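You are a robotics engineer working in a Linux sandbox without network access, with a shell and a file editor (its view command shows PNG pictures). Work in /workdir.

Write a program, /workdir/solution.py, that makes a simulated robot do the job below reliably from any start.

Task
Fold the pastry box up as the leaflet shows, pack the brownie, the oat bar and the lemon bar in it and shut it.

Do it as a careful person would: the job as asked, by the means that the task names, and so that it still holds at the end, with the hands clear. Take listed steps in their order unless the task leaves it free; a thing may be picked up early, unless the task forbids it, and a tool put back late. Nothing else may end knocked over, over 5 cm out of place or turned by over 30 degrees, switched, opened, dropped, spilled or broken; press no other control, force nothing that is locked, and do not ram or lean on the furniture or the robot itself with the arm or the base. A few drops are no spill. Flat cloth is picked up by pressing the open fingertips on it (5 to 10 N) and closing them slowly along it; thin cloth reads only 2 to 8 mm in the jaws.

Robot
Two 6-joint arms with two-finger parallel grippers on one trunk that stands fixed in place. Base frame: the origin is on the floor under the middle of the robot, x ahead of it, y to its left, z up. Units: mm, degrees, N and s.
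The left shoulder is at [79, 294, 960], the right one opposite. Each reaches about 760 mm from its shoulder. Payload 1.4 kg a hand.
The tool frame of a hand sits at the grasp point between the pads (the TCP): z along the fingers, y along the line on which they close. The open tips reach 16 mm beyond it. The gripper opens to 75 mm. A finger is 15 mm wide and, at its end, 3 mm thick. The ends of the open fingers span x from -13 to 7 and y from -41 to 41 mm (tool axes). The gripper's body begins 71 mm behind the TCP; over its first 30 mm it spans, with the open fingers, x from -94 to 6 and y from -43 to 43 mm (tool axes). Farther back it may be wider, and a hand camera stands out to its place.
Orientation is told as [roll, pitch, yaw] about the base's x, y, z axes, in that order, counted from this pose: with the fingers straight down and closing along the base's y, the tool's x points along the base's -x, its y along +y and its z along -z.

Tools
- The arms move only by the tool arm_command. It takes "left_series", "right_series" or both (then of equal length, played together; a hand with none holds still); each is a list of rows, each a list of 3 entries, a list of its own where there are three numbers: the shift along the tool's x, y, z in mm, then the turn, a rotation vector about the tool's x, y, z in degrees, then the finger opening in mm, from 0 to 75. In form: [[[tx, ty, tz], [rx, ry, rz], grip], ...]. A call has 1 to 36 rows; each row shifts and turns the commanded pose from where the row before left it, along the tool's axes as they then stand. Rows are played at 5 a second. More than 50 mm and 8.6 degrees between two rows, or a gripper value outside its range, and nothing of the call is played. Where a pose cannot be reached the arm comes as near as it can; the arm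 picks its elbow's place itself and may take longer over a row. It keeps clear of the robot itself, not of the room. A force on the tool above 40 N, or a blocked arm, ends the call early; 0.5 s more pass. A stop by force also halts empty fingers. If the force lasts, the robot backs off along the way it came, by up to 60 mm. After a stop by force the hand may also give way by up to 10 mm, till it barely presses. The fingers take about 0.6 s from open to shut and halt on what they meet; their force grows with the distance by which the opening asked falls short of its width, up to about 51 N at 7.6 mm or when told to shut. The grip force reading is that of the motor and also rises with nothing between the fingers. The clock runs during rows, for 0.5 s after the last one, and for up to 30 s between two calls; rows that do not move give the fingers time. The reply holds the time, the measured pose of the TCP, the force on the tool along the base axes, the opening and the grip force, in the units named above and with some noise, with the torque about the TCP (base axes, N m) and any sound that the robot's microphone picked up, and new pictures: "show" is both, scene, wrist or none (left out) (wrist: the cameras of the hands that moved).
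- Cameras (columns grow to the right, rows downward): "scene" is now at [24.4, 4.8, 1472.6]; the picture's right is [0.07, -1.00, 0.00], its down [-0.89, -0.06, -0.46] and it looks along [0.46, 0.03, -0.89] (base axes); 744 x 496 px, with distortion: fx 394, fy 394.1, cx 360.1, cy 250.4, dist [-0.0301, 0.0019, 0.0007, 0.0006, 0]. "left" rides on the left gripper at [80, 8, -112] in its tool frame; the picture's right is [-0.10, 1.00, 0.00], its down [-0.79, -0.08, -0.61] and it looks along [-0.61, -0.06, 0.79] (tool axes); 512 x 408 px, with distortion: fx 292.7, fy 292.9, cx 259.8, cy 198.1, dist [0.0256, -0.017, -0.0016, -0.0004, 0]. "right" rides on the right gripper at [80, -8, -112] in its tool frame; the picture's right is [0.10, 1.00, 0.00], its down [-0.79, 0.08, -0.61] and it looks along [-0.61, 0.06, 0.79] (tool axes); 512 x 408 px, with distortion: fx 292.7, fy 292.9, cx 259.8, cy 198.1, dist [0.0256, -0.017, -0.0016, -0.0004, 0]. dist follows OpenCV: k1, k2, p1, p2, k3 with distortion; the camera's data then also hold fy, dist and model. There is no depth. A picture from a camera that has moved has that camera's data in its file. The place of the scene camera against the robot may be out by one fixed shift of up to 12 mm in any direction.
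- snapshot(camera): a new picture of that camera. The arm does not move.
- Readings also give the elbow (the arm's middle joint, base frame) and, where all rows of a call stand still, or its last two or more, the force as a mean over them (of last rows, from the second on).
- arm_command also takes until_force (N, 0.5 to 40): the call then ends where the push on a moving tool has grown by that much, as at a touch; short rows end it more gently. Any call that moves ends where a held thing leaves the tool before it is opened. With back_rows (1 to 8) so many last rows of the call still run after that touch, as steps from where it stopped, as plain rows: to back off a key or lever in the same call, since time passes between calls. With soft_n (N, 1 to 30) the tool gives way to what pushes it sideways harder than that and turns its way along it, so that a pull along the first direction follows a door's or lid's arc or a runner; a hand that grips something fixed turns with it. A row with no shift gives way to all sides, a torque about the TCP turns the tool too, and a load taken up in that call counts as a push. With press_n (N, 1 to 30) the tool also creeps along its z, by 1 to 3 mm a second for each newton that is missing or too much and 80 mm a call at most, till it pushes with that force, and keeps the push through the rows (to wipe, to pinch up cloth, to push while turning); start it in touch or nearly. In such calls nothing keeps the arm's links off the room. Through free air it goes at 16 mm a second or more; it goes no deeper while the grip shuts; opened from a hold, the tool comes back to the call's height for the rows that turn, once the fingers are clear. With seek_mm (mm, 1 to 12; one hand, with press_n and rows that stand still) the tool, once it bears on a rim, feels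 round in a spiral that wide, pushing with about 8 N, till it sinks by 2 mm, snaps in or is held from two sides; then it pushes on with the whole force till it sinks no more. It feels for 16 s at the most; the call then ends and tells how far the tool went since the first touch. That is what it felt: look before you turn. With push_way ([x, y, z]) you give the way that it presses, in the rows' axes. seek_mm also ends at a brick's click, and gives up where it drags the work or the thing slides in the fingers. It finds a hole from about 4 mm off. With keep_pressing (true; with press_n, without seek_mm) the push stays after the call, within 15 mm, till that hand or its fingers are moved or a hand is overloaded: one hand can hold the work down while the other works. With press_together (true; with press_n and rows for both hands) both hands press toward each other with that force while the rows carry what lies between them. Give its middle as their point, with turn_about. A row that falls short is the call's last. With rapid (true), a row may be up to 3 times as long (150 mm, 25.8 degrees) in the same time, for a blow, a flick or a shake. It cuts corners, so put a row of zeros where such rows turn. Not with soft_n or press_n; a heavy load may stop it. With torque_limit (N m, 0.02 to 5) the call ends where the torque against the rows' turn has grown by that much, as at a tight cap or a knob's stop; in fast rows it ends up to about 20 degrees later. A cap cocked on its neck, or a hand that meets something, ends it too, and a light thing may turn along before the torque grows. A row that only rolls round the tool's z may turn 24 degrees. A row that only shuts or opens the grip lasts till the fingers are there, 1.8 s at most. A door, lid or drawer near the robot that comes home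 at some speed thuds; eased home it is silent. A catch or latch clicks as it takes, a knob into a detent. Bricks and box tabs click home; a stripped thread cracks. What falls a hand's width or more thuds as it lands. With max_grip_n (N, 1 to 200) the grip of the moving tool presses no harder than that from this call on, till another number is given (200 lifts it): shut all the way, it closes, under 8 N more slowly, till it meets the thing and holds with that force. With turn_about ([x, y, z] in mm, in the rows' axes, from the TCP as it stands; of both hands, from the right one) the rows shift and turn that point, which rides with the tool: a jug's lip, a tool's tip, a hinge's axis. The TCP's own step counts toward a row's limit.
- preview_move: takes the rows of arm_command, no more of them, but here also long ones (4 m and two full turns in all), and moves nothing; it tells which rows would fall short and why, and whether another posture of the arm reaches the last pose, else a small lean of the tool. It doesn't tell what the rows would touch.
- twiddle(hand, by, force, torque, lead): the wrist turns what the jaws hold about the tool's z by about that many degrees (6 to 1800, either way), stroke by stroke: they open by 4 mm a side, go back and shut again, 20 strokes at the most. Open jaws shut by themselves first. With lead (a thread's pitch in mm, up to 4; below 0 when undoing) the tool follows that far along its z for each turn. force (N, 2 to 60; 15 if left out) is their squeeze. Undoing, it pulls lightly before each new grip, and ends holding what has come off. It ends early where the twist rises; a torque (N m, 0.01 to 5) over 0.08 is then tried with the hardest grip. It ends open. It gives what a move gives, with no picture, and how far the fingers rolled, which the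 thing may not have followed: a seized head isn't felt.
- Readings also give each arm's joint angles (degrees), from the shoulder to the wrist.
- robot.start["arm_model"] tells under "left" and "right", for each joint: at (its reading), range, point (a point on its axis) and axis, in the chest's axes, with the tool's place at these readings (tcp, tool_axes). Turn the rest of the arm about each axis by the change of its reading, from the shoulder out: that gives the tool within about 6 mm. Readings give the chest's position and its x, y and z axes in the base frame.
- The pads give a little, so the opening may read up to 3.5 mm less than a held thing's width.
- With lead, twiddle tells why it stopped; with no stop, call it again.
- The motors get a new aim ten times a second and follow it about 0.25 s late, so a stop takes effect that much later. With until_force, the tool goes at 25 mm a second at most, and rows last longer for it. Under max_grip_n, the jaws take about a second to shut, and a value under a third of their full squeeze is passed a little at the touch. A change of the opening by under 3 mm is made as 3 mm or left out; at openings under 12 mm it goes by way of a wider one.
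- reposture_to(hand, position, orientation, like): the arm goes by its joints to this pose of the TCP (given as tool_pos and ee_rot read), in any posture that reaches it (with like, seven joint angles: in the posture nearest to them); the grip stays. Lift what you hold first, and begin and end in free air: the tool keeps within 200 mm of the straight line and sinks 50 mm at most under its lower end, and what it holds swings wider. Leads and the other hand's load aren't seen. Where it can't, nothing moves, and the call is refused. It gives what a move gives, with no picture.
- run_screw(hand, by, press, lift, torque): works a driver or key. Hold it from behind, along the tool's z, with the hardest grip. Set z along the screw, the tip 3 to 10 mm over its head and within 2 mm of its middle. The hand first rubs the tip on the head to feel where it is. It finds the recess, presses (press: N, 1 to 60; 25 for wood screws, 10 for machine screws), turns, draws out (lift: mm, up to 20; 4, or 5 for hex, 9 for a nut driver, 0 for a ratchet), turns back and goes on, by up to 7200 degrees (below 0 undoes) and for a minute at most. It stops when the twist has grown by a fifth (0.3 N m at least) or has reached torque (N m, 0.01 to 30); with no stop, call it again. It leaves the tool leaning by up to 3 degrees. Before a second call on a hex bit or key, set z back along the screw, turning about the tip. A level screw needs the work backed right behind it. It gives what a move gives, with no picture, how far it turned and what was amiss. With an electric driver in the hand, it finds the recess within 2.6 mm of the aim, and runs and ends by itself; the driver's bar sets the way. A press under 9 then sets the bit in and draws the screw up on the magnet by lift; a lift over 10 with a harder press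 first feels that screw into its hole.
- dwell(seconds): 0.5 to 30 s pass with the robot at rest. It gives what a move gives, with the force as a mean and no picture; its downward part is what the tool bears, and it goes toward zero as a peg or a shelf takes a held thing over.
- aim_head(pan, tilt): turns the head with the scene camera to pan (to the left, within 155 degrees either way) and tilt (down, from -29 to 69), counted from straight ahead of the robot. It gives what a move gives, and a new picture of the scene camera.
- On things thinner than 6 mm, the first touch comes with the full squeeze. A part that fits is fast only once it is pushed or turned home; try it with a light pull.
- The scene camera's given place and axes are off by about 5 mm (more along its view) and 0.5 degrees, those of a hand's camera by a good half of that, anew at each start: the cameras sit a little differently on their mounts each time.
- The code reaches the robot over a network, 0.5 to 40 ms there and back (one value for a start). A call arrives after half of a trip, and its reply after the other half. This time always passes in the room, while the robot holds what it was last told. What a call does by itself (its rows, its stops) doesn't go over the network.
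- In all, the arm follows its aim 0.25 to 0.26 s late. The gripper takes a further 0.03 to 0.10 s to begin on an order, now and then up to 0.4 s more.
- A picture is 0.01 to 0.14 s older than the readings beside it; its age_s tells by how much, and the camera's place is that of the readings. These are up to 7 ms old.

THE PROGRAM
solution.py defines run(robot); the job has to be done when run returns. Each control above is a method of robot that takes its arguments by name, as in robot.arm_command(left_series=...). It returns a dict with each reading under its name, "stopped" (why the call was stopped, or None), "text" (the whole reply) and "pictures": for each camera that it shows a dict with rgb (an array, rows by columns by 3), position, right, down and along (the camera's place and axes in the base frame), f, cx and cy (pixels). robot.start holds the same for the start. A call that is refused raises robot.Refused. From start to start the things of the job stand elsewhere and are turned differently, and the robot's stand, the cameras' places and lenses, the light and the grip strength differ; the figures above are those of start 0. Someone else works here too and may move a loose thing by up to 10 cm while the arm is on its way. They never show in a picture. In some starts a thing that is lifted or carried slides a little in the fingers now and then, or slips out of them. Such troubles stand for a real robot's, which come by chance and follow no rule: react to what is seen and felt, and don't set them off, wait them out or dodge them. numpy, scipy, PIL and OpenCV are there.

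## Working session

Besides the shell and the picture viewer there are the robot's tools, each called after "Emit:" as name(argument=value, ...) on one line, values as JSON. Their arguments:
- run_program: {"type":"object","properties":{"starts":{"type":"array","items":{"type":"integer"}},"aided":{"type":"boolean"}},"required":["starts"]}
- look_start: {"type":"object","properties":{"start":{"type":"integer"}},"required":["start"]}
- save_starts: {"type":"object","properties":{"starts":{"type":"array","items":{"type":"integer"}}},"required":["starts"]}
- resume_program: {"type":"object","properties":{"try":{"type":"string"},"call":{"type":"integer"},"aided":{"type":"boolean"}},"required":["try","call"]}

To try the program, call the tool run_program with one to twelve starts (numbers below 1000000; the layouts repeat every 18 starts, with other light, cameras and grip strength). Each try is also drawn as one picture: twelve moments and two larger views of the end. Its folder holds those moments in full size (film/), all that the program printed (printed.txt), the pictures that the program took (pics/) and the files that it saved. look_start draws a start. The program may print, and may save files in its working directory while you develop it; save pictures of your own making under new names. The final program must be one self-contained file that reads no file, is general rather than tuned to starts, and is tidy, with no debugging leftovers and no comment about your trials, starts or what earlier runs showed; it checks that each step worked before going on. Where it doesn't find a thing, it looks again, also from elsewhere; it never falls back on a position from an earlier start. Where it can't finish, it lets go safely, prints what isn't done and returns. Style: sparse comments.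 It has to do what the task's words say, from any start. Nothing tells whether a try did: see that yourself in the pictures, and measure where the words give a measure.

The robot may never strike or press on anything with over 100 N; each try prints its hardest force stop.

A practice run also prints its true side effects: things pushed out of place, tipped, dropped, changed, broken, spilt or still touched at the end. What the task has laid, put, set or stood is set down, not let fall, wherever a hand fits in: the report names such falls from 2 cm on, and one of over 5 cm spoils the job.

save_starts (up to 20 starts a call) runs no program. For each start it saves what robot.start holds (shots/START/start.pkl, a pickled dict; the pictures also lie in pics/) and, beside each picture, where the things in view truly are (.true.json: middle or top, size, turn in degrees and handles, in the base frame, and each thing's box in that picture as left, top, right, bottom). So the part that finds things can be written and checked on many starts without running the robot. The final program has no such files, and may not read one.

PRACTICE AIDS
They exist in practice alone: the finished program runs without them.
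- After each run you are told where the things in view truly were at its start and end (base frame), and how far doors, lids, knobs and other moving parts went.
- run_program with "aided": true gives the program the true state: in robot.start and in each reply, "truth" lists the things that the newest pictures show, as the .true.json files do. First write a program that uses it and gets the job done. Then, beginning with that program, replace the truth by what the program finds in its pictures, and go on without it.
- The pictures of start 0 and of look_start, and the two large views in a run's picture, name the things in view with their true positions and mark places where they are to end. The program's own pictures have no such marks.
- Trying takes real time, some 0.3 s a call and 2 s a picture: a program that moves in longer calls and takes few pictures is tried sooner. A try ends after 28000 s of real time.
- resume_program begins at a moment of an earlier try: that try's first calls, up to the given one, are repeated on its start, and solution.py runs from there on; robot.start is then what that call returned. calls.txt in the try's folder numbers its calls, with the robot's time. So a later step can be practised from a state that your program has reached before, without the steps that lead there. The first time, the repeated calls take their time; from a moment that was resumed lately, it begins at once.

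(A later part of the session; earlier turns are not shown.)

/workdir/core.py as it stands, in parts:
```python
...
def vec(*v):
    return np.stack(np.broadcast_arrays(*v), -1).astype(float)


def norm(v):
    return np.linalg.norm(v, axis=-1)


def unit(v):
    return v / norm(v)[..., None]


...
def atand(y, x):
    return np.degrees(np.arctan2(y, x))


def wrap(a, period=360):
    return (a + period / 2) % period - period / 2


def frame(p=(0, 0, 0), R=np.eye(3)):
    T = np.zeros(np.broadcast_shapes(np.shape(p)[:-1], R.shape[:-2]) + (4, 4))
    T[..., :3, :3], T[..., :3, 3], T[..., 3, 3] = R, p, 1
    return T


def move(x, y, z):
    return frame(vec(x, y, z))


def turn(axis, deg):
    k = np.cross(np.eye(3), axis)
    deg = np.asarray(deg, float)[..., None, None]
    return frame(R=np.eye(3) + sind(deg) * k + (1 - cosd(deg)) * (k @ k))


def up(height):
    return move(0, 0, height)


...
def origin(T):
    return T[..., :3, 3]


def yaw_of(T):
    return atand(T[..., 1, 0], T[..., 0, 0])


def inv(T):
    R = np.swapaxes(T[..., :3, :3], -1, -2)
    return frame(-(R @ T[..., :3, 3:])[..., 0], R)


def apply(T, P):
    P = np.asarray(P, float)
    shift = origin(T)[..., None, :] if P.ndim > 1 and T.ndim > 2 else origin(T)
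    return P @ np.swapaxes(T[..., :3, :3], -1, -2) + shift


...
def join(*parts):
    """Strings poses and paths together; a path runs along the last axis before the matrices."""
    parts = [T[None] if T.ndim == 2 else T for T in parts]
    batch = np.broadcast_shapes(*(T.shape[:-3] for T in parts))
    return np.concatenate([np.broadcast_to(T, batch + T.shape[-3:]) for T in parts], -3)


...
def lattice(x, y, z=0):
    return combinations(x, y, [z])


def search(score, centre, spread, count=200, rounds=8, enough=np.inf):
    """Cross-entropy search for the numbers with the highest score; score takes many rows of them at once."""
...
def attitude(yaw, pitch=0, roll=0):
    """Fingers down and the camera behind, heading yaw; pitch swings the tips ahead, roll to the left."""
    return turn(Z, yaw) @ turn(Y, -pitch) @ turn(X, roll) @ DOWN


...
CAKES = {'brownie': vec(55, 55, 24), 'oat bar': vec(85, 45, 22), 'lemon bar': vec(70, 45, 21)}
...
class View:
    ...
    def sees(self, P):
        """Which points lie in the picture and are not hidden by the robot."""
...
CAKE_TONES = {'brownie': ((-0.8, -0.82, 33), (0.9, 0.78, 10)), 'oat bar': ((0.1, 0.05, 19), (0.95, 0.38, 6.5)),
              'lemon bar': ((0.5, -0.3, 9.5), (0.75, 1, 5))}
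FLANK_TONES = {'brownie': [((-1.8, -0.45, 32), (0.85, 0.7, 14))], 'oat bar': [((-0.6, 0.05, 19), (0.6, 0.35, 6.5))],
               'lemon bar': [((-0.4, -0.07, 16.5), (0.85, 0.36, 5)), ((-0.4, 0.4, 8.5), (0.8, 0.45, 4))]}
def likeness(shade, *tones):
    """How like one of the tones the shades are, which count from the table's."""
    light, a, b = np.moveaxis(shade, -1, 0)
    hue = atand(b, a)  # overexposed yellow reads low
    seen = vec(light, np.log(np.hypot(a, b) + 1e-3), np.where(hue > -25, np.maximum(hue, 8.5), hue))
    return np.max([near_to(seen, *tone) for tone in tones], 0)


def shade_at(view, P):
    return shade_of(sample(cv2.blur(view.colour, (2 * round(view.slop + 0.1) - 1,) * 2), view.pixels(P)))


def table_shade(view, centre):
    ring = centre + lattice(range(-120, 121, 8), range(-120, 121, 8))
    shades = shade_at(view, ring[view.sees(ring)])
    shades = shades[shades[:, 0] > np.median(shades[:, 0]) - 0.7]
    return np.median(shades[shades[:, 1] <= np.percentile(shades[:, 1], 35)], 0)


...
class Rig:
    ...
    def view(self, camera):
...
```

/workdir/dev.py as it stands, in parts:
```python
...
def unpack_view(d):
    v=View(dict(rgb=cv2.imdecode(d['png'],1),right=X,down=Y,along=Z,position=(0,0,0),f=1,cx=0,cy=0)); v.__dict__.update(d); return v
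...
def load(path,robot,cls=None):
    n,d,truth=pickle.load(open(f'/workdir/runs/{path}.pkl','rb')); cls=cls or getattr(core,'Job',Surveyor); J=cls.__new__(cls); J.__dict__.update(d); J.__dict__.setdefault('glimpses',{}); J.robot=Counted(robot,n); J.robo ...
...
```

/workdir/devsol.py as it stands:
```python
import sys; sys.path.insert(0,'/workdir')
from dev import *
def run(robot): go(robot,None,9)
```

```bash
cd /workdir && cat src/h_cakes.py; ls runs/123_start1019 | head -80; ls runs/1*/close_*.pkl | wc -l
```

```text
# ---------------------------------------------------------------- moving the cakes

# Pitch, the toe's height (the camera under the hand has to clear the table), its depth past the cake's end, and cost.
STANCES = np.array([(33, 5, 18, 16), (44, 5, 18, 17.5), (50, 5, 14, 18), (55, 9, 11, 19), (57, 12.5, 11, 22), (59, 16, 11, 25),
                    (57, 12.5, 6, 36), (59, 16, 6, 39)])


def grasps(name, rough):
    """Poses of a hand that holds a cake, in the cake's frame, and their costs.

    Pitch adds to the reach; rough grasps add more by taking the cake at its near end, askew or lengthwise.
    """
    def by_its_end(yaws, across, along, skews):
        stances = STANCES[STANCES[:, 1] < height - 7]
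        yaw, stance, skew = combinations(yaws, range(len(stances)), skews).T
        pitch, low, depth, cost = stances[stance.astype(int)].T
        s, c = sind(abs(skew)), cosd(skew)
        x = depth + (across * s - along * c) / 2
        y = np.sign(skew) * (across / c + 2 * x * s / c - along * s - across * c) / 4
        return turn(Z, yaw - skew) @ tip_at(vec(x, y, low), 0, pitch, point=TOE), cost + abs(skew) / 3

    length, width, height = CAKES[name]
    yaws = range(0, 360, 90 if length == width else 180)
    yaw, pitch = combinations(yaws, (0, 12, 24, 33, 41)).T
    found = [(turn(Z, yaw) @ tip_at(vec(0.35 * pitch - 11, 0, 4.5), 0, pitch, point=TOE), pitch / 8)]
    if rough:
        found.append(by_its_end(yaws, width, length, np.linspace(-1, 1, 5) * (18 if length == width else 28)))
    if rough and width < length < 72:
        poses, cost = by_its_end((90, 270), length, width, [0])
        found.append((poses, cost + 14))
    return [np.concatenate(column) for column in zip(*found)]


def squared(grip):
    """A grasp once the jaws have turned the cake square between them."""
    T = turn(Z, -wrap(yaw_of(grip), 90)) @ grip
    return T @ move(0, -(origin(T) * T[..., :3, 1]).sum(-1), 0)


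def span(name, grip):
    return abs(squared(grip)[..., :3, 1]) @ CAKES[name]


def way_in(name, grip, rows=(4, 3, 3, 3)):
    """A path to a grasp: from above, or along the table where the cake hardly fits between the jaws."""
    tight = (span(name, grip) > 65) | (abs(wrap(yaw_of(grip), 90)) > 5)
    above, low, behind = through([(35, 35, 24), (13, 4, 24), (4, 0, 18), (1, 0, 7), (0, 0, 0)], rows)
    along = low[:, None] * Z + behind[:, None] * unit(grip[..., None, :3, 0] * (1, 1, 0))
    return frame(np.where(tight[..., None, None], along, above[:, None] * Z)) @ grip[..., None, :, :]


def cake_points(name, T):
    return apply(T, combinations((-0.5, -0.17, 0.17, 0.5), (-0.5, 0, 0.5), (0.3, 1)) * CAKES[name])


def slots(name):
    """Places for a cake in the tray, clear of the lid's wings and flap, and their costs: corners are best."""
    x, y, yaw = combinations(np.linspace(-1, 1, 13), np.linspace(-1, 1, 13), (0, 90, 180, 270)).T
    play = (76, 74) - np.where(yaw[:, None] % 180 == 0, CAKES[name][:2], CAKES[name][1::-1]) / 2
    return move(x * play[:, 0], 6 + y * play[:, 1], CARD) @ turn(Z, yaw), ((1 - abs(vec(x, y))) * play).sum(1) / 3


def sweeps(side, name, cake):
    """Strokes with the flat of the shut fingers, where the cake goes once it lies flush with them, and their costs."""
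    options = combinations((1, -1), range(-10, 46, 11), (15, 25, 35), (0, 15, 30, 45), (35, 50, 65, 90, 120))
    way, swivel, beyond, bend, length = options.T[..., None]
    yaw = heading(side, origin(cake)) + way * (swivel + bend * np.linspace(0, 1, 16))
    along, ahead = vec(cosd(yaw), sind(yaw), 0), vec(-way * sind(yaw), way * cosd(yaw), 0)
    turned = yaw - yaw[:, :1] + wrap(yaw[:, :1] - yaw_of(cake), 90)
    R = turn(Z, yaw_of(cake) + turned)
    corners = cake_points(name, cake) - origin(cake)
    first = corners[(ahead[:, 0] @ corners.T).argmin(1), None]
    start = origin(cake) + beyond[..., None] * along[:, :1] + ((first * ahead[:, :1]).sum(-1, keepdims=True) - 9) * ahead[:, :1]
    steps = (cosd(22) * ahead - sind(22) * along) * length[..., None] / 15
    tips = start + np.cumsum(steps, 1) - steps[:, :1]
    centres = tips - (beyond[..., None] - 4) * along + abs(ahead[:, :1] @ R[:, 0, :3, :3]) @ CAKES[name][:, None] / 2 * ahead
    # Only the fingers' last 30 mm are low enough to push, and a cake turns by about a degree for each millimetre.
    doubt = (abs(beyond - (first * along[:, :1]).sum(-1) - 16) - 14).clip(0) + (abs(turned[:, -1:]) - 1.1 * (length - 9)).clip(0)
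    return frame(tips + 6 * Z) @ attitude(yaw, 65) @ turn(Z, 90 * way) @ frame(-TOE), frame(centres) @ R, (length / 8 + doubt)[:, 0]


def footprint(P):
    """Points taken down onto the table and thinned out."""
    return np.unique((P.reshape(-1, 3) * (1, 1, 0) / 10).round(), axis=0) * 10 + TABLE * Z


class Carrier(Surveyor):
    """Moves cakes out of the way and into the box."""

    def cake_room(self, name, T):
        """How far a cake at T keeps from the standing card and the other cakes."""
        card = surface(self.angles, 16)
        points = [apply(self.box, card[card[:, 2] > 8]), [(0, 0, 0)]]
        points += [cake_points(other, pose) for other, pose in self.all_cakes().items() if other != name]
        return cake_block(name, T).distance(np.vstack(points)).min(-1)

    def grasp_margins(self, side, name, T, grips, spare=75):
        """For each place of a cake and each grasp, how much room the hand has with its jaws so much wider than the cake."""
        poses = T[:, None, None] @ way_in(name, grips, 1)[:, (0, 1, 4), :]
        if T[0, 2, 3] > TABLE + 1:
            poses = up(vec(30, 12, 0)) @ poses
        opening = np.minimum(span(name, grips) + spare, 75)[:, None]
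        return np.minimum(self.margin(side, poses, opening, self.box, self.angles, [name]).min(-1), 15)

    def best_move(self, name, targets, cost):
        """The hand and the grasp for taking a cake to one of the targets, and that target."""
        parking = len(targets) and targets[0, 2, 3] < TABLE + 1
        grips, effort = grasps(name, rough=parking)
        effort = effort + self.whim(len(effort))
        room = np.minimum(1.5 * self.cake_room(name, targets) - 6, 15)
        best = np.argsort(cost - 1.5 * room + 1000 * (room <= 0))[:min(1200, (room > 0).sum())]
        targets, cost, room = targets[best], cost[best], room[best]
        moves = []
        for side in SIDE:
            pick = self.grasp_margins(side, name, self.cakes[name][None], grips)[0]
            for i in np.argsort(effort - pick + 1000 * (pick <= 0))[:min(8, (pick > 0).sum(), len(targets))]:
                margin = np.minimum(self.grasp_margins(side, name, targets, squared(grips[i:i + 1]), 12)[:, 0], room)
                score = np.where(margin > 5 * parking, 1.5 * margin + pick[i] - cost - effort[i], -np.inf)
                moves.append((score.max(), side, grips[i], targets[score.argmax()]))
        best = max(moves, key=lambda found: found[0], default=[-np.inf])
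        return best[1:] if np.isfinite(best[0]) else None

    def free_places(self, name, reserved):
        """Other places on the table for a cake, and their distances from the box and from the reserved points."""
        u, v, yaw = combinations(range(-456, 500, 24), range(55, 420, 24), range(0, 180, 30)).T
        T, now = self.table @ move(u, v, 0) @ turn(Z, yaw), self.cakes[name]
        other = (norm(origin(T) - origin(now)) > 25) | (abs(wrap(yaw_of(T) - yaw_of(now), 90)) > 20)
        T = T[other & (norm(origin(T) - (150, 0, TABLE)) < 620) & (self.room_gap(origin(T)[:, None] + 20 * Z, 0) > 50)]
        taken = footprint(np.vstack([reserved, apply(self.box, surface(self.angles))]))
        gap = np.concatenate([cake_block(name, part).distance(taken).min(-1) for part in np.array_split(T, 10)])
        T, gap = T[gap > 26], gap[gap > 26]
        return join(T, T @ turn(Z, 180)), np.tile(gap, 2)

    def park(self, name, reserved=np.zeros((0, 3)), onward=None):
        """Sets a cake down clear of the reserved points, where it is easy to take up and on to one of the onward places.

        A cake that can't be taken has its way cleared or is raked instead. Tells whether any of this could be done.
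        """
        T, gap = self.free_places(name, reserved)
        grips, effort = (a[1::2] for a in grasps(name, False))
        handy = []
        for side in SIDE:
            margins = self.grasp_margins(side, name, T[:len(T) // 2], grips)
            if onward is not None:
                margins = np.minimum(margins, self.grasp_margins(side, name, onward, grips, 12).max(0, initial=-60))
            handy.append((margins - effort).max(1))
        cost = norm(origin(T) - origin(self.cakes[name])) / 25 - np.minimum(gap, 110 if len(reserved) else 50) / 4
        cost += (100 - self.inland(origin(T))).clip(0) / 5 + 15 * CHEST.hides(origin(self.eye), origin(T), 20)
        cost -= np.tile(np.max(handy, 0).clip(-60), 2) * (0.5 if onward is None else 2)
        if self.carry(name, T, cost):
            return True
        centre, order = origin(self.cakes[name]), self.nearest_first()
        for fan in (0, 45):
            bearing, swivel, distance = combinations([heading(side, centre) for side in SIDE], np.linspace(-fan, fan, 11), range(60, 250, 20)).T
            lanes = centre - vec(distance * cosd(bearing + swivel), distance * sind(bearing + swivel), 0)
            for other in order[:order.index(name)]:
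                if cake_block(other, self.cakes[other]).distance(lanes).min() < 18:
                    return self.park(other, np.vstack([reserved, lanes]))
            if self.rake(name):
                return True
        return False

    def far_off(self, name):
        grips = self.cakes[name] @ grasps(name, False)[0]
        return max(self.margin(side, grips, 75, touch=[name]).max() for side in SIDE) < -15

    def nearest_first(self):
        return sorted(self.cakes, key=lambda name: norm(origin(self.cakes[name])[:2]))

    def pack(self, name):
        """Packs a cake or brings it nearer to that; tells whether it could."""
        places, cost = slots(name)
        places = self.box @ places
        if not self.carry(name, places, cost):
            return self.park(name, onward=places[self.cake_room(name, places) > 4])
        self.packed[name] = inv(self.box) @ self.cakes.pop(name)
        self.observe()
        return True

    def come_to(self, side, name, T, opening):
        """Takes a hand to T and finds the cake anew with its camera."""
        self.stand_aside(OTHER[side], avoid=self.hands[side].spheres(T, opening))
        self.fly(side, T, opening)
        view, before = self.look(side), self.cakes[name]
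        self.greys[side] = table_shade(view, origin(before))
        cake, shown, seen = self.trace(view, name, self.greys[side], before, (8, 8, 30))
        self.note('close', name, cake, origin(cake) - origin(before), shown, seen, view)
        if seen > 0.25:
            if shown < 0.4 * seen:
                self.lose(name)
                raise Moved(f'the {name} has been moved')
            self.cakes[name] = cake

    def strokes(self, name, cake):
        """The strokes that can be made at a cake there, best first: score, hand, path and where the cake goes."""
        grips, effort = grasps(name, True)
        card, found = apply(self.box, surface(self.angles, 16)), []

        def room(cakes):
            gaps = self.cake_room(name, cakes), cake_block(name, cakes).distance(card).min(-1)
            return np.min([*gaps, self.room_gap(origin(cakes)[..., None, :] + 20 * Z, 40), self.inland(origin(cakes)) - 45], 0)

        for side in SIDE:
            paths, cakes, cost = sweeps(side, name, cake)
            poses = join(up(30) @ paths[:, :1], paths[:, ::3], up(35) @ back_off(paths[:, -1:], 22))
            margin = self.margin(side, poses, 0, self.box, self.angles, [name]).min(1).clip(None, 10)
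            for i in np.flatnonzero((margin > 1) & (cost < 30)):
                if room(cakes[i, 5::5]).min() > min(10, room(cake) - 4):
                    then = max((self.grasp_margins(hand, name, cakes[i, -1:], grips) - effort / 2).max() for hand in SIDE)
                    found.append((margin[i] + then - cost[i], side, paths[i], cakes[i, -1]))
        return sorted(found, key=lambda stroke: -stroke[0])

    def rake(self, name):
        """Sweeps a cake that no hand can take to a better place; tells whether there was a way to."""
        strokes = self.strokes(name, self.cakes[name])[:10]
        if not strokes:
            return False
        scores = [stroke[0] for stroke in strokes]
        if scores[0] < -5:  # it takes a second stroke
            scores = [max([then[0] for then in self.strokes(name, cake)] + [score - 20]) for score, _, _, cake in strokes]
        score, side, path, cake = strokes[np.argmax(scores - self.whim(len(scores)))]
        self.note('rake', name, side, self.cakes[name], cake, score)
        before = origin(self.cakes[name])
        self.come_to(side, name, up(30) @ path[0], 0)
        shift = origin(self.cakes[name]) - before
        if norm(shift) < 14:
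            path, self.busy[side] = frame(shift) @ path, None
            self.go(side, join(up(vec(20, 12, 6, 2)) @ path[0], path, path[-1]))
            self.cakes[name] = cake
            self.go(side, up(vec(0, 2, 10, 20, 35)) @ path[-1] @ move(vec(-4, -8, -10, -10, -10), 0, vec(0, -2, -8, -14, -22)))
            del self.busy[side]
            self.lose(name)
            self.seek_cakes()
        return True

    def carry(self, name, targets, cost):
        """Takes a cake to the best of the targets; tells whether it could reach one."""
        for _ in range(4):
            found = self.best_move(name, targets, cost)
            if found is None:
                return False
            side, grip, target = found
            planned = self.cakes[name] @ grip
            self.note('carry', name, side, self.cakes[name], target, apply(grip, TOE), np.degrees(np.arccos(-grip[2, 2])))
            self.stand_aside(OTHER[side], avoid=self.hands[side].spheres(line(planned, up(60) @ target @ grip, 60, 30), 75))
            self.come_to(side, name, self.cakes[name] @ way_in(name, grip)[0], 75)
            T = self.cakes[name] @ grip
            if max(apart(T, planned)) < 12 and self.grasp_margins(side, name, self.cakes[name][None], grip[None]).min() > -3:
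                break
        else:
            raise Failed(f'cannot get hold of the {name}')
        self.take_up(side, name, grip)
        self.set_down(target, wary=self.setbacks < 3)
        return True

    def take_up(self, side, name, grip):
        T, self.busy[side] = self.cakes[name] @ grip, None
        self.go(side, self.cakes[name] @ way_in(name, grip))
        if (origin(self.pose(side)) - origin(T))[2] > 6:
            raise Failed(f'a finger has come down on the {name}')
        # The jaws overshoot their limit by a few newtons, and a soft cake keeps a dent from 7 N on.
        for attempt, limit in enumerate((4, 6) if name == HARD_CAKE else (2, 2, 2.5)):
            if attempt:
                self.go(side, T, [self.opening(side) + 10] * 2)
            self.go(side, T, [0] * 8, max_grip_n=limit)
            self.note('gripped', self.opening(side), self.squeeze(side))
            if self.squeeze(side) > 1.8 or self.opening(side) < 0.7 * span(name, grip):
                break
        self.load = side, name, squared(grip)
        self.check_hold()
        self.go(side, up(vec(3, 8, 14, 18)) @ T, carrying=True)
        self.check_hold()

    def look_below(self, target):
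        """With a cake in the hand: raises if something near its target has been moved."""
        side, held, _ = self.load
        scene = self.make_sure(side)
        near = {name: T for name, T in self.cakes.items() if name != held and norm(origin(T) - origin(target)) < 170}
        view = self.look(side) if near else None
        for name, T in near.items():
            if self.gone(scene, name, self.greys['scene'], T) or view.sees(origin(T)[None])[0] and self.gone(view, name, table_shade(view, origin(T)), T):
                self.lose(name)
                raise Moved(f'the {name} has been moved')

    def set_down(self, target, wary=False):
        side, name, grip = self.load
        lift = 70 if target[2, 3] > TABLE + 1 else 30
        self.fly(side, up(lift) @ target @ grip)
        self.check_hold()
        if wary:
            self.look_below(target)
        self.go(side, up(np.r_[np.arange(lift, 8, -8), 5, 2, 0, -1, -1]) @ target @ grip, carrying=True)
        self.note('lowered', self.opening(side))
        self.check_hold()
        self.set_grip(side, self.opening(side) + 14, 4)
        self.cakes[name], self.load = target, None
        self.go(side, up(np.linspace(4, max(lift, 35), 6)) @ target @ grip, max_grip_n=200)
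        del self.busy[side]

    def holds_cake(self):
        side, name, grip = self.load
        return self.opening(side) > 0.7 * span(name, grip) and self.squeeze(side) > 0.5

    def check_hold(self):
        if not self.holds_cake():
            raise Slipped(f'the {self.load[1]} is not in the hand')

    def load_margin(self, T):
        """How much room the carried cake has with the hand at T."""
        _, name, grip = self.load
        cake = T @ inv(grip)
        P = cake_points(name, cake)
        return 2 * np.min([self.cake_room(name, cake), self.room_gap(P, 0), CHEST.distance(P).min(-1), P[..., 2].min(-1) - TABLE - 11], 0)
calls.txt
ck0055.pkl
ck0066.pkl
ck0075.pkl
ck0084.pkl
ck0093.pkl
ck0104.pkl
ck0115.pkl
ck0123.pkl
ck0130.pkl
ck0137.pkl
ck0144.pkl
ck0148.pkl
close_0057.pkl
close_0068.pkl
close_0070.pkl
close_0072.pkl
close_0074.pkl
close_0077.pkl
close_0079.pkl
close_0081.pkl
close_0083.pkl
close_0086.pkl
close_0088.pkl
close_0090.pkl
close_0092.pkl
close_0095.pkl
close_0097.pkl
close_0099.pkl
close_0101.pkl
close_0106.pkl
close_0108.pkl
close_0118.pkl
close_0125.pkl
close_0132.pkl
close_0139.pkl
close_0146.pkl
close_0150.pkl
film
film.png
full.txt
log.pkl
obs_0031.pkl
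obs_0054.pkl
obs_0075.pkl
obs_0084.pkl
obs_0093.pkl
obs_0104.pkl
obs_0148.pkl
pics
printed.txt
solution.py
441
```

```bash
cd /workdir && cat > t9.py <<'EOF'
import dev,pickle,sys,glob
from core import *
from dev import unpack_view
fs=sorted(glob.glob('runs/1*/close_*.pkl'))
d=pickle.load(open(fs[-1],'rb')); print({k:(type(v)) for k,v in d.items()}); print(d['truth'])
EOF
python3 t9.py; grep -n "close" dev.py devsol.py | head; cat src/d_view.py; sed -n '/def search/,/^def /p' src/a_math.py; sed -n '/def near_to/,/^def /p' src/*.py
```

```text
{'view': <class 'dict'>, 'name': <class 'str'>, 'near': <class 'numpy.ndarray'>, 'found': <class 'numpy.ndarray'>, 'truth': <class 'dict'>}
{'name': 'lemon bar', 'centre': [593.0, -395.0, 750.0], 'size': [70.0, 45.0, 21.0], 'yaw': -120.0, 'tilt': 0, 'foot_top_z': [740.0, 761.0]}
dev.py:47:    if w[0]=='close':
dev.py:48:        pickle.dump(dict(view=pack_view(w[-1]),name=w[1],near=s.cakes[w[1]],found=w[2],truth=r.truth.get(w[1])),open('close_%04d.pkl'%r.n,'wb')); w=w[:-1]
dev.py:54:    if w[0] in ('close','cake') and w[1] in r.truth: t=r.truth[w[1]]; w+=('true',np.array(t['centre'][:2]),t['yaw'])
# ---------------------------------------------------------------- pictures

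class View:
    """A picture with its lens. T is the camera's pose, good to slop pixels; arms may hide things."""

    def __init__(self, picture):
        self.rgb = np.asarray(picture['rgb'])
        axes = np.array([picture['right'], picture['down'], picture['along']], float).T
        self.T = self.told = frame(picture['position'], Rotation.from_matrix(axes).as_matrix())
        self.K = np.array([[picture['f'], 0, picture['cx']],
                           [0, picture.get('fy', picture['f']), picture['cy']], [0, 0, 1]], float)
        self.D = np.array(picture.get('dist', np.zeros(5)), float)
        self.colour = cv2.GaussianBlur(self.rgb.astype(np.float32), (0, 0), 0.8) + 1
        self.red = np.ascontiguousarray(self.colour[..., 0])
        self.warm = self.red - self.colour[..., 2]
        self.tint = np.log(self.red / self.colour[..., 2])
        self.arms, self.read, self.slop = [], None, 1

    def pixels(self, P, T=None):
        Q = apply(inv(self.T if T is None else T), P)
        depth = np.maximum(Q[..., 2], 1e-3)
        x, y = np.clip(Q[..., 0] / depth, -1.6, 1.6), np.clip(Q[..., 1] / depth, -1.6, 1.6)
        r = x * x + y * y
        k1, k2, p1, p2, k3 = self.D
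        f = 1 + r * (k1 + r * (k2 + r * k3))
        u = x * f + 2 * p1 * x * y + p2 * (r + 2 * x * x)
        v = y * f + p1 * (r + 2 * y * y) + 2 * p2 * x * y
        return vec(self.K[0, 0] * u + self.K[0, 2], self.K[1, 1] * v + self.K[1, 2])

    def rays(self, uv, T=None):
        flat = cv2.undistortPoints(np.asarray(uv, float).reshape(-1, 1, 2), self.K, self.D).reshape(-1, 2)
        return unit(np.c_[flat, np.ones(len(flat))] @ (self.T if T is None else T)[:3, :3].T)

    def inside(self, uv, border=5):
        return ((uv > border) & (uv < np.array(self.rgb.shape[1::-1]) - 1 - border)).all(-1)

    def sees(self, P):
        """Which points lie in the picture and are not hidden by the robot."""
        eye = origin(self.T)
        hidden = CHEST.hides(eye, P, 10)
        for centres in self.arms:
            hidden = hidden | hidden_by(centres, eye, P)
        return self.inside(self.pixels(P)) & ~hidden


def hidden_by(centres, eye, P):
    radii = 1.05 * RADII + 4
    outside = norm(centres - eye) > radii + 15
    c, radii = centres[outside] - eye, radii[outside]
    along = unit(P - eye) @ c.T
    return ((norm(c) ** 2 - along ** 2 < radii ** 2) & (along > 0) & (along < norm(P - eye)[..., None] + radii)).any(-1)


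def sample(image, uv):
    flat = np.asarray(uv, np.float32).reshape(-1, 2)
    padded = np.resize(flat, (len(flat) // 1000 + 1, 1000, 2))
    values = cv2.remap(image, padded, None, cv2.INTER_LINEAR, borderMode=cv2.BORDER_REPLICATE)
    return values.reshape((-1,) + image.shape[2:])[:len(flat)].reshape(np.shape(uv)[:-1] + image.shape[2:])


class Plan:
    """The room at one height as the views show it from above; colours are logarithms."""
    CELL = 4.0

    def __init__(self, views, height=0):
        x, y = np.meshgrid(np.arange(-400, 1300, self.CELL), np.arange(-1000, 1300, self.CELL))
        self.points = vec(x, y, TABLE + height)
        self.seen, colour = np.zeros(x.shape, bool), np.ones(x.shape + (3,), np.float32)
        for view in views:
            new = ~self.seen & view.inside(view.pixels(self.points))
            new[new] = view.sees(self.points[new])
            colour[new] = sample(view.colour, view.pixels(self.points[new]))
            self.seen |= new
        self.shade = shade_of(colour)

    def cells(self, P):
        return (P[..., :2] - self.points[0, 0, :2]) / self.CELL

    def read(self, image, P):
        return sample(image.astype(np.float32), self.cells(P))


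def shade_of(colour):
    """Brightness, red against blue and red against green."""
    red, green, blue = np.moveaxis(np.log(colour), -1, 0)
    return vec(red, red - blue, red - green)
def search(score, centre, spread, count=200, rounds=8, enough=np.inf):
    """Cross-entropy search for the numbers with the highest score; score takes many rows of them at once."""
    rng = np.random.default_rng(0)
    pool = centre + np.asarray(spread) * rng.normal(size=(2 * count, len(spread)))
    pool[0] = centre
    scores = score(pool)
    for _ in range(rounds):
        best = np.argsort(-scores)[:count // 8]
        pool, scores = pool[best], scores[best]
        if scores[0] >= enough:
            break
        a, b, c = (pool[rng.integers(len(pool), size=count)] for _ in range(3))
        new = a + 0.55 * (b - c) + 0.25 * pool.std(0) * rng.normal(size=a.shape)
        pool, scores = np.vstack([pool, new]), np.r_[scores, score(new)]
    return pool[scores.argmax()], scores.max()


def solve(errors, spread, soft, start=None, rounds=4):
def near_to(shade, wanted, tolerance):
    return np.exp(-0.5 * (((shade - wanted) / tolerance) ** 2).sum(-1) ** 2)


def table_masks(views, plan, box):
```

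```bash
cd /workdir && python3 z.py 123_start1019/close_0068 123_start1019/close_0070 123_start1019/close_0072 123_start1019/close_0074
```

```text
123_start1019/close_0068 [4.55, 0.22, 0.11]
123_start1019/close_0070 [4.55, 0.23, 0.12]
123_start1019/close_0072 [4.53, 0.22, 0.11]
123_start1019/close_0074 [4.59, 0.23, 0.12]
```

View /workdir/v/a.png

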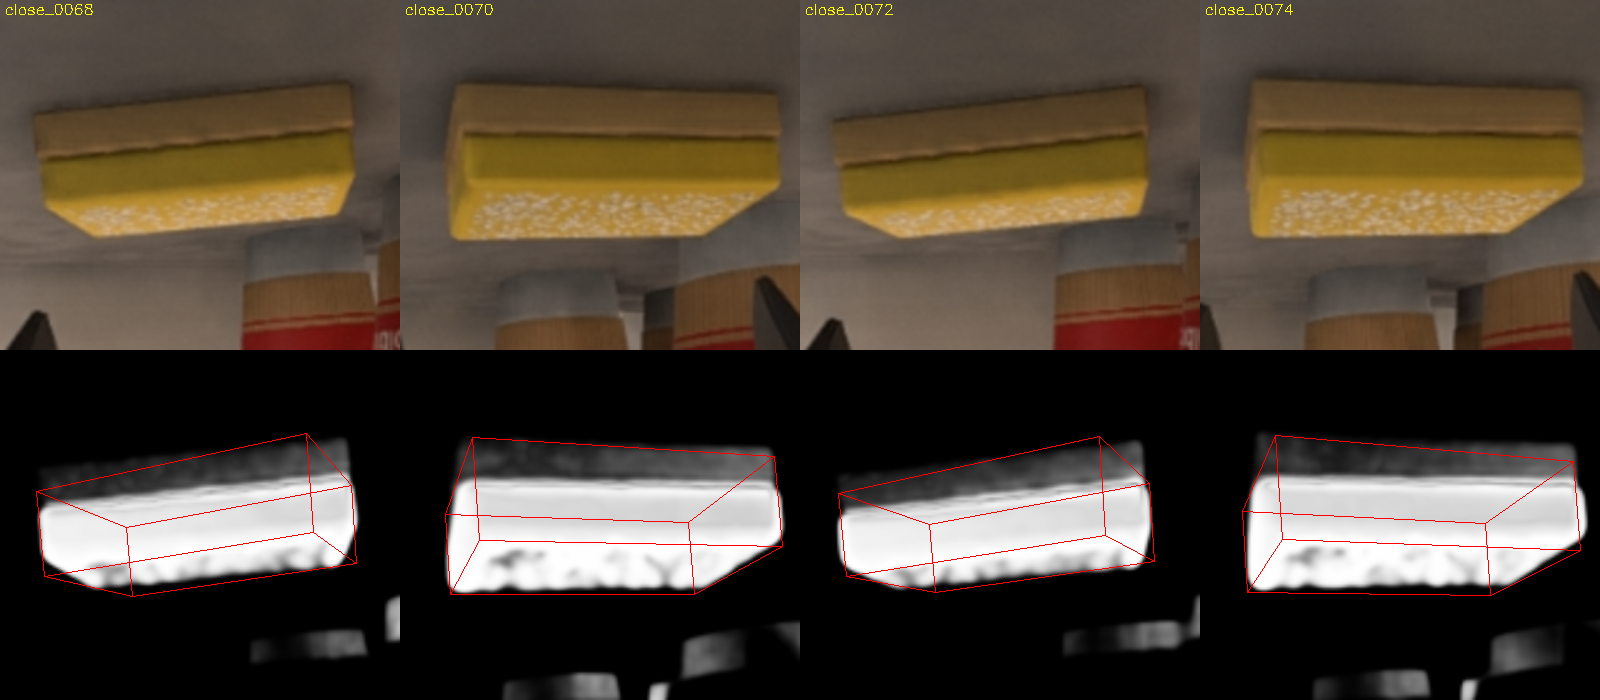

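```bash
cd /workdir && cat > t9.py <<'EOF'
import dev,pickle,sys,glob
from core import *
import core
from dev import unpack_view
def fit2(view, name, grey, guess, spread, behind, crust, mode):
    half, eye = (CAKES[name] - (1, 1, 2)) / 2, origin(view.T)
    centre = apply(guess, Z * half[2])
    across = attitude(atand(*(centre - eye)[1::-1]), np.degrees(np.arccos(unit(eye - centre)[2])))
    P = apply(frame(centre) @ across, lattice(np.arange(-70, 71, 2), np.arange(-70, 71, 2)))
    P = P[norm(P - centre) < 71]
    ahead = P + (P - eye) * np.minimum((centre[2] - P[:, 2:]) / np.minimum(P[:, 2:] - eye[2], -1), 0)
    seen = view.sees(ahead) & ~behind(ahead)
    sh=shade_at(view, P) - grey
    like = likeness(sh, CAKE_TONES[name], *FLANK_TONES[name])
    yellow = likeness(sh, CAKE_TONES[name], FLANK_TONES[name][1])
    base = likeness(sh, ((-0.25,-0.2,16.5),(0.85,0.45,5)))
    def pose(x):
        return guess @ move(x[..., 0], x[..., 1], 0) @ turn(Z, x[..., 2])
    def inside(x, half=half, middle=half[2]):
        block = inv(pose(x) @ up(middle + x[:, 3]))
        start = apply(block, eye)[:, None]
        way = apply(block, P) - start + 1e-9
        a, b = (-half - start) / way, (half - start) / way
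        return np.clip((np.maximum(a, b).min(-1) - np.minimum(a, b).max(-1)) * norm(way) / 4 + 0.5, 0, 1)
    def score(x):
        top = inside(x, half * (1, 1, 0) + 0.5 * Z, 2 * half[2] - 0.5)
        curd = inside(x, half - Z*crust/2, half[2]+crust/2)
        whole=inside(x)
        if mode==0: s=whole@worth
        if mode==1: s=curd@worth+(whole-curd)@np.maximum(worth,0)
        if mode==2: s=curd@((yellow-0.35)*seen)
        if mode==3: s=curd@((yellow-0.35)*seen)+(whole-curd)@((base-0.35)*seen)
        if mode==4: s=curd@worth+(whole-curd)@((np.maximum(base,like)-0.35)*seen)
        return s - gloss * top @ np.minimum(worth, 0) - ((x / spread) ** 2) @ (1, 1, 1, 4)
    gloss = np.interp(unit(eye - centre)[2], (0.35, 0.55), (0.9, 0))
    worth, spread = (like - 0.35) * seen, vec(*spread, 2.5)
    x, _ = search(score, np.zeros(4), spread, 60, 20)
    (fitted, guessed), wider = inside(np.array([x, 0 * x])), inside(x[None], half + (12, 12, 3))[0]
    fitted, guessed, ring = (area / (area.sum() + 1e-9) for area in (fitted, guessed, wider - fitted))
    return pose(x), (fitted - ring) @ (like * seen), max(fitted @ seen, guessed @ seen), x[3], unit(eye - centre)[2]
if __name__=='__main__':
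  fs=sorted(glob.glob('runs/1*/close_*.pkl'))
  rows=[]
  for f in fs:
    d=pickle.load(open(f,'rb'))
    if d['name']!='lemon bar' or not d['truth']: continue
    v=unpack_view(d['view']); grey=table_shade(v,origin(d['near'])); t=d['truth']
    if norm(np.array(t['centre'][:2])-origin(d['found'])[:2])>40: continue
    out=[]
    for mode in range(5):
        T,shown,seen,dz,el=fit2(v,'lemon bar',grey,d['near'],(8,8,30),lambda P:np.zeros(len(P),bool),9,mode)
        ray=unit((origin(T)-origin(v.T))*(1,1,0))
        out.append((wrap(yaw_of(T)-t['yaw'],180),(origin(T)-origin(d['found']))@ray,shown,dz))
    rows.append((el,np.array(out)))
    print(f[5:],round(el,2),round(seen,2),' | '.join('%5.1f %5.1f %.2f %4.1f'%o for o in out),flush=True)
  pickle.dump(rows,open('t9.pkl','wb'))
EOF
(time timeout 560 python3 t9.py > t9.txt) 2>&1 | tail -3; wc -l t9.txt; sort -k2 -n t9.txt | head -50
```

```text
real	9m20.010s
user	9m43.146s
sys	0m37.406s
59 t9.txt
105_start65/close_0065.pkl 0.26 1.0   1.3   0.0 0.79  2.4 |   1.2  -1.9 0.79  2.4 |  -1.5  -1.8 0.78  2.1 |  -1.5  -2.5 0.78  2.2 |  -1.5  -2.4 0.78  2.2
110_start209/close_0068.pkl 0.26 1.0   0.8   0.0 0.88  1.7 |   0.8  -1.1 0.88  2.1 |   0.6  -0.4 0.88  1.9 |   0.8  -0.3 0.88  1.8 |  -3.0  -1.0 0.84  0.6
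105_start40/close_0066.pkl 0.27 1.0   0.7   0.0 0.91  1.4 |  -1.4  -0.8 0.90  1.3 |   1.1  -0.3 0.91  1.4 |   2.6  -1.3 0.91  1.6 |   0.1  -1.9 0.90  1.6
110_start210/close_0056.pkl 0.28 1.0  -1.5   0.0 0.83  0.1 |  -0.2  -4.1 0.83  1.3 |   0.3  -4.6 0.83  1.4 |   0.9  -4.5 0.83  1.4 |   1.8  -3.2 0.81  0.9
110_start199/close_0062.pkl 0.3 1.0  -0.8   0.0 0.89  1.5 |   0.0  -0.4 0.88  1.5 |  -0.6   0.7 0.89  1.5 |  -0.5   0.3 0.89  1.5 |  -0.1  -0.2 0.89  1.5
110_start204/close_0581.pkl 0.31 1.0   0.2   0.0 0.82  2.0 |   0.2  -0.5 0.82  1.9 |   0.1   0.5 0.82  1.8 |   0.3  -2.0 0.82  2.8 |   0.2   0.2 0.82  1.7
110_start207/close_0057.pkl 0.32 1.0  -0.3   0.0 0.81  1.3 |  -0.2  -2.3 0.80  1.8 |  -0.4  -2.8 0.77  1.2 |   1.5  -2.1 0.79  1.3 |   1.7  -2.6 0.79  1.5
111_start307/close_0178.pkl 0.32 1.0  -0.6   0.0 0.89  0.4 |  -1.6  -2.0 0.88  0.9 |   0.3   0.2 0.88  0.7 |   0.0   0.6 0.89  0.3 |  -0.4  -1.2 0.88  0.8
110_start214/close_0072.pkl 0.33 1.0  -0.7   0.0 0.82 -0.7 |   0.3  -1.1 0.81 -0.3 |   0.4  -1.6 0.81 -0.1 |   0.6  -2.1 0.81  0.0 |   0.2  -2.4 0.80 -0.1
110_start214/close_0057.pkl 0.34 1.0  -0.2   0.0 0.83  0.3 |  -0.3  -1.3 0.82  0.6 |  -0.5  -1.3 0.82  0.6 |  -0.5  -0.4 0.83  0.2 |  -0.2  -1.7 0.82  0.5
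111_start306/close_0057.pkl 0.35 1.0   0.6   0.0 0.88 -0.1 |  -0.2  -0.9 0.87  0.1 |  -0.5  -0.7 0.87  0.3 |   0.7  -0.3 0.88 -0.0 |   0.7  -0.9 0.87 -0.0
111_start306/close_0215.pkl 0.35 1.0   0.9   6.0 0.46  0.3 |   1.6   3.4 0.44  0.5 |   5.1  12.0 0.48  1.9 |   4.3  14.7 0.48  2.8 |   0.6   0.3 0.43  0.7
105_start49/close_0057.pkl 0.36 1.0  -0.1   0.0 0.74  3.5 |   0.5   0.2 0.73  3.2 |  -2.4   2.6 0.75  2.6 |  -0.5   6.0 0.79  2.2 |  -0.4   5.0 0.78  2.4
105_start42/close_0533.pkl 0.4 1.0 -10.0  19.3 0.38  0.1 |  -3.9  15.4 0.37  1.1 | -12.4  12.7 0.35  0.9 |  -2.9  15.4 0.37  1.0 |  27.7  11.1 0.31  1.5
110_start203/close_0056.pkl 0.4 1.0  -1.8   0.0 0.88  0.6 |  -0.7  -0.2 0.88  0.4 |   0.3   0.6 0.89  0.2 |  -0.1   0.6 0.89  0.2 |  -1.0   0.2 0.89  0.3
110_start208/close_0717.pkl 0.43 1.0 -11.6  23.8 0.00 -0.4 |  -1.9  22.8 -0.00 -0.4 |  -1.9  22.8 -0.00 -0.4 | -11.6  23.8 0.00 -0.4 | -11.6  23.8 0.00 -0.4
110_start209/close_0436.pkl 0.5 1.0   1.0   0.0 0.86  2.2 |   1.0  -3.4 0.79  1.6 |   1.5   1.3 0.86  1.9 |   0.9   1.6 0.86  1.5 |   0.3  -0.1 0.86  2.1
110_start212/close_0370.pkl 0.5 1.0  -1.2   0.0 0.80  1.4 |  -1.1  -0.5 0.79  0.8 |   0.4  -3.1 0.79  2.2 |   0.5  -2.9 0.79  2.1 |   0.4  -2.9 0.78  1.5
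105_start42/close_0099.pkl 0.51 1.0  -0.2   0.0 0.90  2.7 |   2.0  -1.1 0.90  3.3 |   1.2   1.4 0.90  2.7 |  -0.4   0.6 0.91  2.7 |   0.2  -0.1 0.90  2.4
111_start308/close_0547.pkl 0.51 1.0   0.7   0.0 0.86  1.0 |   0.4  -1.9 0.87  2.2 |   0.1  -2.0 0.88  2.8 |  -1.7   0.5 0.85  0.7 |  -1.9  -1.3 0.85  0.7
110_start203/close_0486.pkl 0.52 1.0  -0.3   0.0 0.86  1.2 |  -0.1  -1.7 0.84  1.5 |  -0.3   1.6 0.86  0.7 |  -0.0   0.9 0.86  1.1 |  -0.0  -0.4 0.86  1.3
110_start215/close_0794.pkl 0.52 1.0   0.0   0.0 0.89  0.5 |   0.1  -1.7 0.89  1.1 |  -0.0  -0.3 0.89  0.9 |   0.1  -0.2 0.89  0.6 |   0.0  -1.8 0.89  1.3
105_start40/close_0179.pkl 0.56 1.0  -0.7   0.0 0.83  1.0 |  -0.7  -2.4 0.81  1.6 |  -0.2   0.9 0.82  0.8 |  -0.7   0.2 0.83  1.3 |  -0.4   0.5 0.83  0.6
110_start203/close_0886.pkl 0.56 1.0   2.2   0.0 0.85  0.8 |   0.4  -1.7 0.85  1.6 |   1.2   0.3 0.86  0.5 |   0.9   0.7 0.86  0.3 |   2.3  -0.0 0.85  0.5
110_start214/close_0864.pkl 0.59 1.0  -0.6   0.0 0.84 -1.5 |  -2.0  -1.1 0.83 -1.0 |   0.4  -1.5 0.82 -1.3 |   0.4  -1.4 0.83 -1.3 |   0.2  -1.9 0.82 -0.9
111_start308/close_0545.pkl 0.59 1.0   2.6   0.0 0.85  1.7 |   0.9  -1.0 0.84  1.2 |   4.9   1.2 0.82  0.7 |   1.9  -0.6 0.85  2.0 |   2.9  -1.7 0.85  2.5
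105_start38/close_0116.pkl 0.6 1.0  -0.9   0.0 0.89  2.3 |   0.1  -0.7 0.89  2.6 |   0.3  -0.4 0.89  2.5 |   0.7  -0.9 0.89  2.8 |   0.5  -1.0 0.89  2.8
105_start38/close_0428.pkl 0.6 1.0   1.4   0.0 0.82  2.5 |  -0.2  -0.6 0.82  2.6 |   0.5  -1.1 0.82  2.7 |   0.7  -1.1 0.82  2.7 |   0.7  -0.8 0.82  2.7
105_start65/close_0387.pkl 0.6 1.0   0.8   0.0 0.82  1.3 |   0.6  -1.4 0.82  2.4 |   0.4  -1.6 0.82  2.3 |   1.1  -1.3 0.82  2.1 |   0.8  -1.7 0.82  2.2
110_start201/close_0616.pkl 0.6 1.0   0.1   0.0 0.89  1.2 |  -0.0  -0.1 0.89  1.0 |  -0.1   0.7 0.89  1.0 |   0.1   0.4 0.89  1.1 |   0.0  -0.3 0.89  1.3
110_start201/close_0895.pkl 0.6 1.0  -0.4   0.0 0.88  0.1 |   0.0  -2.3 0.88  1.4 |  -0.7  -0.6 0.88  0.8 |   0.1  -1.0 0.89  1.1 |  -0.3  -1.1 0.89  0.9
110_start207/close_0428.pkl 0.6 1.0  -0.1   0.0 0.87  1.5 |  -0.2  -0.8 0.87  1.9 |  -0.0  -0.4 0.87  1.7 |   0.1  -0.7 0.87  1.9 |  -0.1  -1.0 0.87  1.9
111_start308/close_0128.pkl 0.6 1.0   0.0   0.0 0.87  2.4 |  -0.2   0.2 0.87  1.7 |   0.3   0.5 0.87  1.7 |  -0.0   1.0 0.87  1.5 |  -0.0   0.8 0.87  1.5
105_start49/close_0433.pkl 0.61 1.0  -0.3   0.0 0.84  0.5 |  -0.3  -1.0 0.84  0.7 |  -0.3  -0.4 0.84  0.6 |  -0.4  -0.3 0.84  0.7 |  -0.5  -0.7 0.84  0.8
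110_start203/close_0898.pkl 0.61 1.0  -0.2   0.0 0.86  1.0 |  -0.2  -1.3 0.86  1.8 |   0.7   0.3 0.85  0.9 |  -0.2  -0.6 0.86  1.6 |  -0.1  -1.0 0.86  1.7
110_start207/close_0153.pkl 0.61 1.0  -1.2   0.0 0.88  0.7 |  -1.3  -1.9 0.88  1.6 |  -1.1  -0.6 0.88  1.1 |  -1.4  -0.8 0.88  1.3 |  -1.4  -1.5 0.88  1.4
105_start49/close_0059.pkl 0.62 1.0   0.2   0.0 0.84  0.5 |  -0.1  -1.0 0.84  0.9 |   0.2  -0.9 0.84  1.0 |  -0.0  -0.7 0.84  0.9 |   0.1  -0.5 0.84  0.5
105_start49/close_0857.pkl 0.62 1.0  -0.5   0.0 0.81  1.6 |  -0.5  -1.6 0.80  2.2 |  -0.2  -0.6 0.81  1.8 |  -0.7  -1.1 0.81  2.3 |  -0.3  -0.7 0.81  2.0
111_start307/close_0771.pkl 0.68 1.0  -0.2   0.0 0.80 -0.3 |   1.3  -0.9 0.80  0.2 |   0.2  -0.0 0.80 -0.4 |   0.2   0.0 0.80 -0.6 |   0.7  -0.8 0.80  0.1
104_start33/close_0676.pkl 0.69 1.0   0.7   0.0 0.91  0.4 |   0.9   0.0 0.91  0.1 |   0.7  -0.1 0.91  0.4 |   0.6  -0.5 0.91  1.0 |   1.1  -0.1 0.91  0.2
110_start208/close_0730.pkl 0.69 1.0   1.5   0.0 0.77  1.8 |  -0.2  -1.2 0.78  2.7 |  -0.1   0.8 0.77  1.4 |   0.9   0.9 0.76  0.7 |  -0.3  -0.6 0.77  2.1
110_start199/close_0133.pkl 0.7 1.0  83.7   0.0 0.57 -0.7 |  69.9  -2.3 0.60  1.3 |  -1.3   7.9 0.49 -0.6 |   1.7   8.0 0.48  0.4 |  70.0  -1.2 0.59  0.9
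110_start210/close_0145.pkl 0.7 1.0   0.9   0.0 0.86  1.8 |   1.0   0.2 0.85  1.2 |  -0.4  -1.4 0.85  1.8 |  -0.3  -1.6 0.85  2.4 |   0.9  -0.5 0.85  1.4
110_start199/close_0114.pkl 0.71 1.0  76.0   0.0 0.56  2.1 |  80.6   1.4 0.55  0.8 |   1.0   3.7 0.47  0.2 |   1.0   3.6 0.47  0.3 |  48.2   3.5 0.52  1.1
110_start199/close_0120.pkl 0.71 1.0  64.5   0.0 0.53  2.0 |  79.5  -0.6 0.55  2.3 |  -1.8   4.3 0.46 -0.1 |  -1.4   4.0 0.47 -0.6 |  54.2   1.1 0.48  1.4
110_start199/close_0129.pkl 0.71 1.0 -24.9   0.0 0.45  3.6 | -24.5  -1.5 0.46  3.7 |   2.7  -2.9 0.49 -0.7 |   2.3  -3.6 0.49 -0.2 | -23.7  -1.7 0.46  3.7
110_start210/close_0722.pkl 0.71 1.0   0.0   0.0 0.85  2.0 |  -0.1  -0.4 0.85  2.1 |  -0.1  -0.8 0.85  2.0 |  -0.4  -0.9 0.85  2.2 |  -0.1  -0.7 0.85  2.1
111_start306/close_0892.pkl 0.71 1.0  -0.1   0.0 0.88  1.4 |  -0.1  -1.3 0.87  2.1 |  -0.2  -0.9 0.87  1.8 |   2.0  -0.4 0.87  1.4 |   0.4  -1.0 0.88  2.1
111_start306/close_0910.pkl 0.71 1.0   0.6   0.0 0.87 -0.1 |   0.6  -0.3 0.87  0.1 |   0.7  -1.1 0.86  0.5 |   0.6  -0.6 0.87  0.1 |   0.6  -0.4 0.87  0.0
110_start209/close_0793.pkl 0.79 1.0  -0.6   0.0 0.81  1.6 |  -0.7  -0.3 0.81  1.6 |  -0.7  -0.1 0.81  1.9 |  -0.7  -0.3 0.81  2.0 |  -0.7   0.0 0.81  1.0
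```

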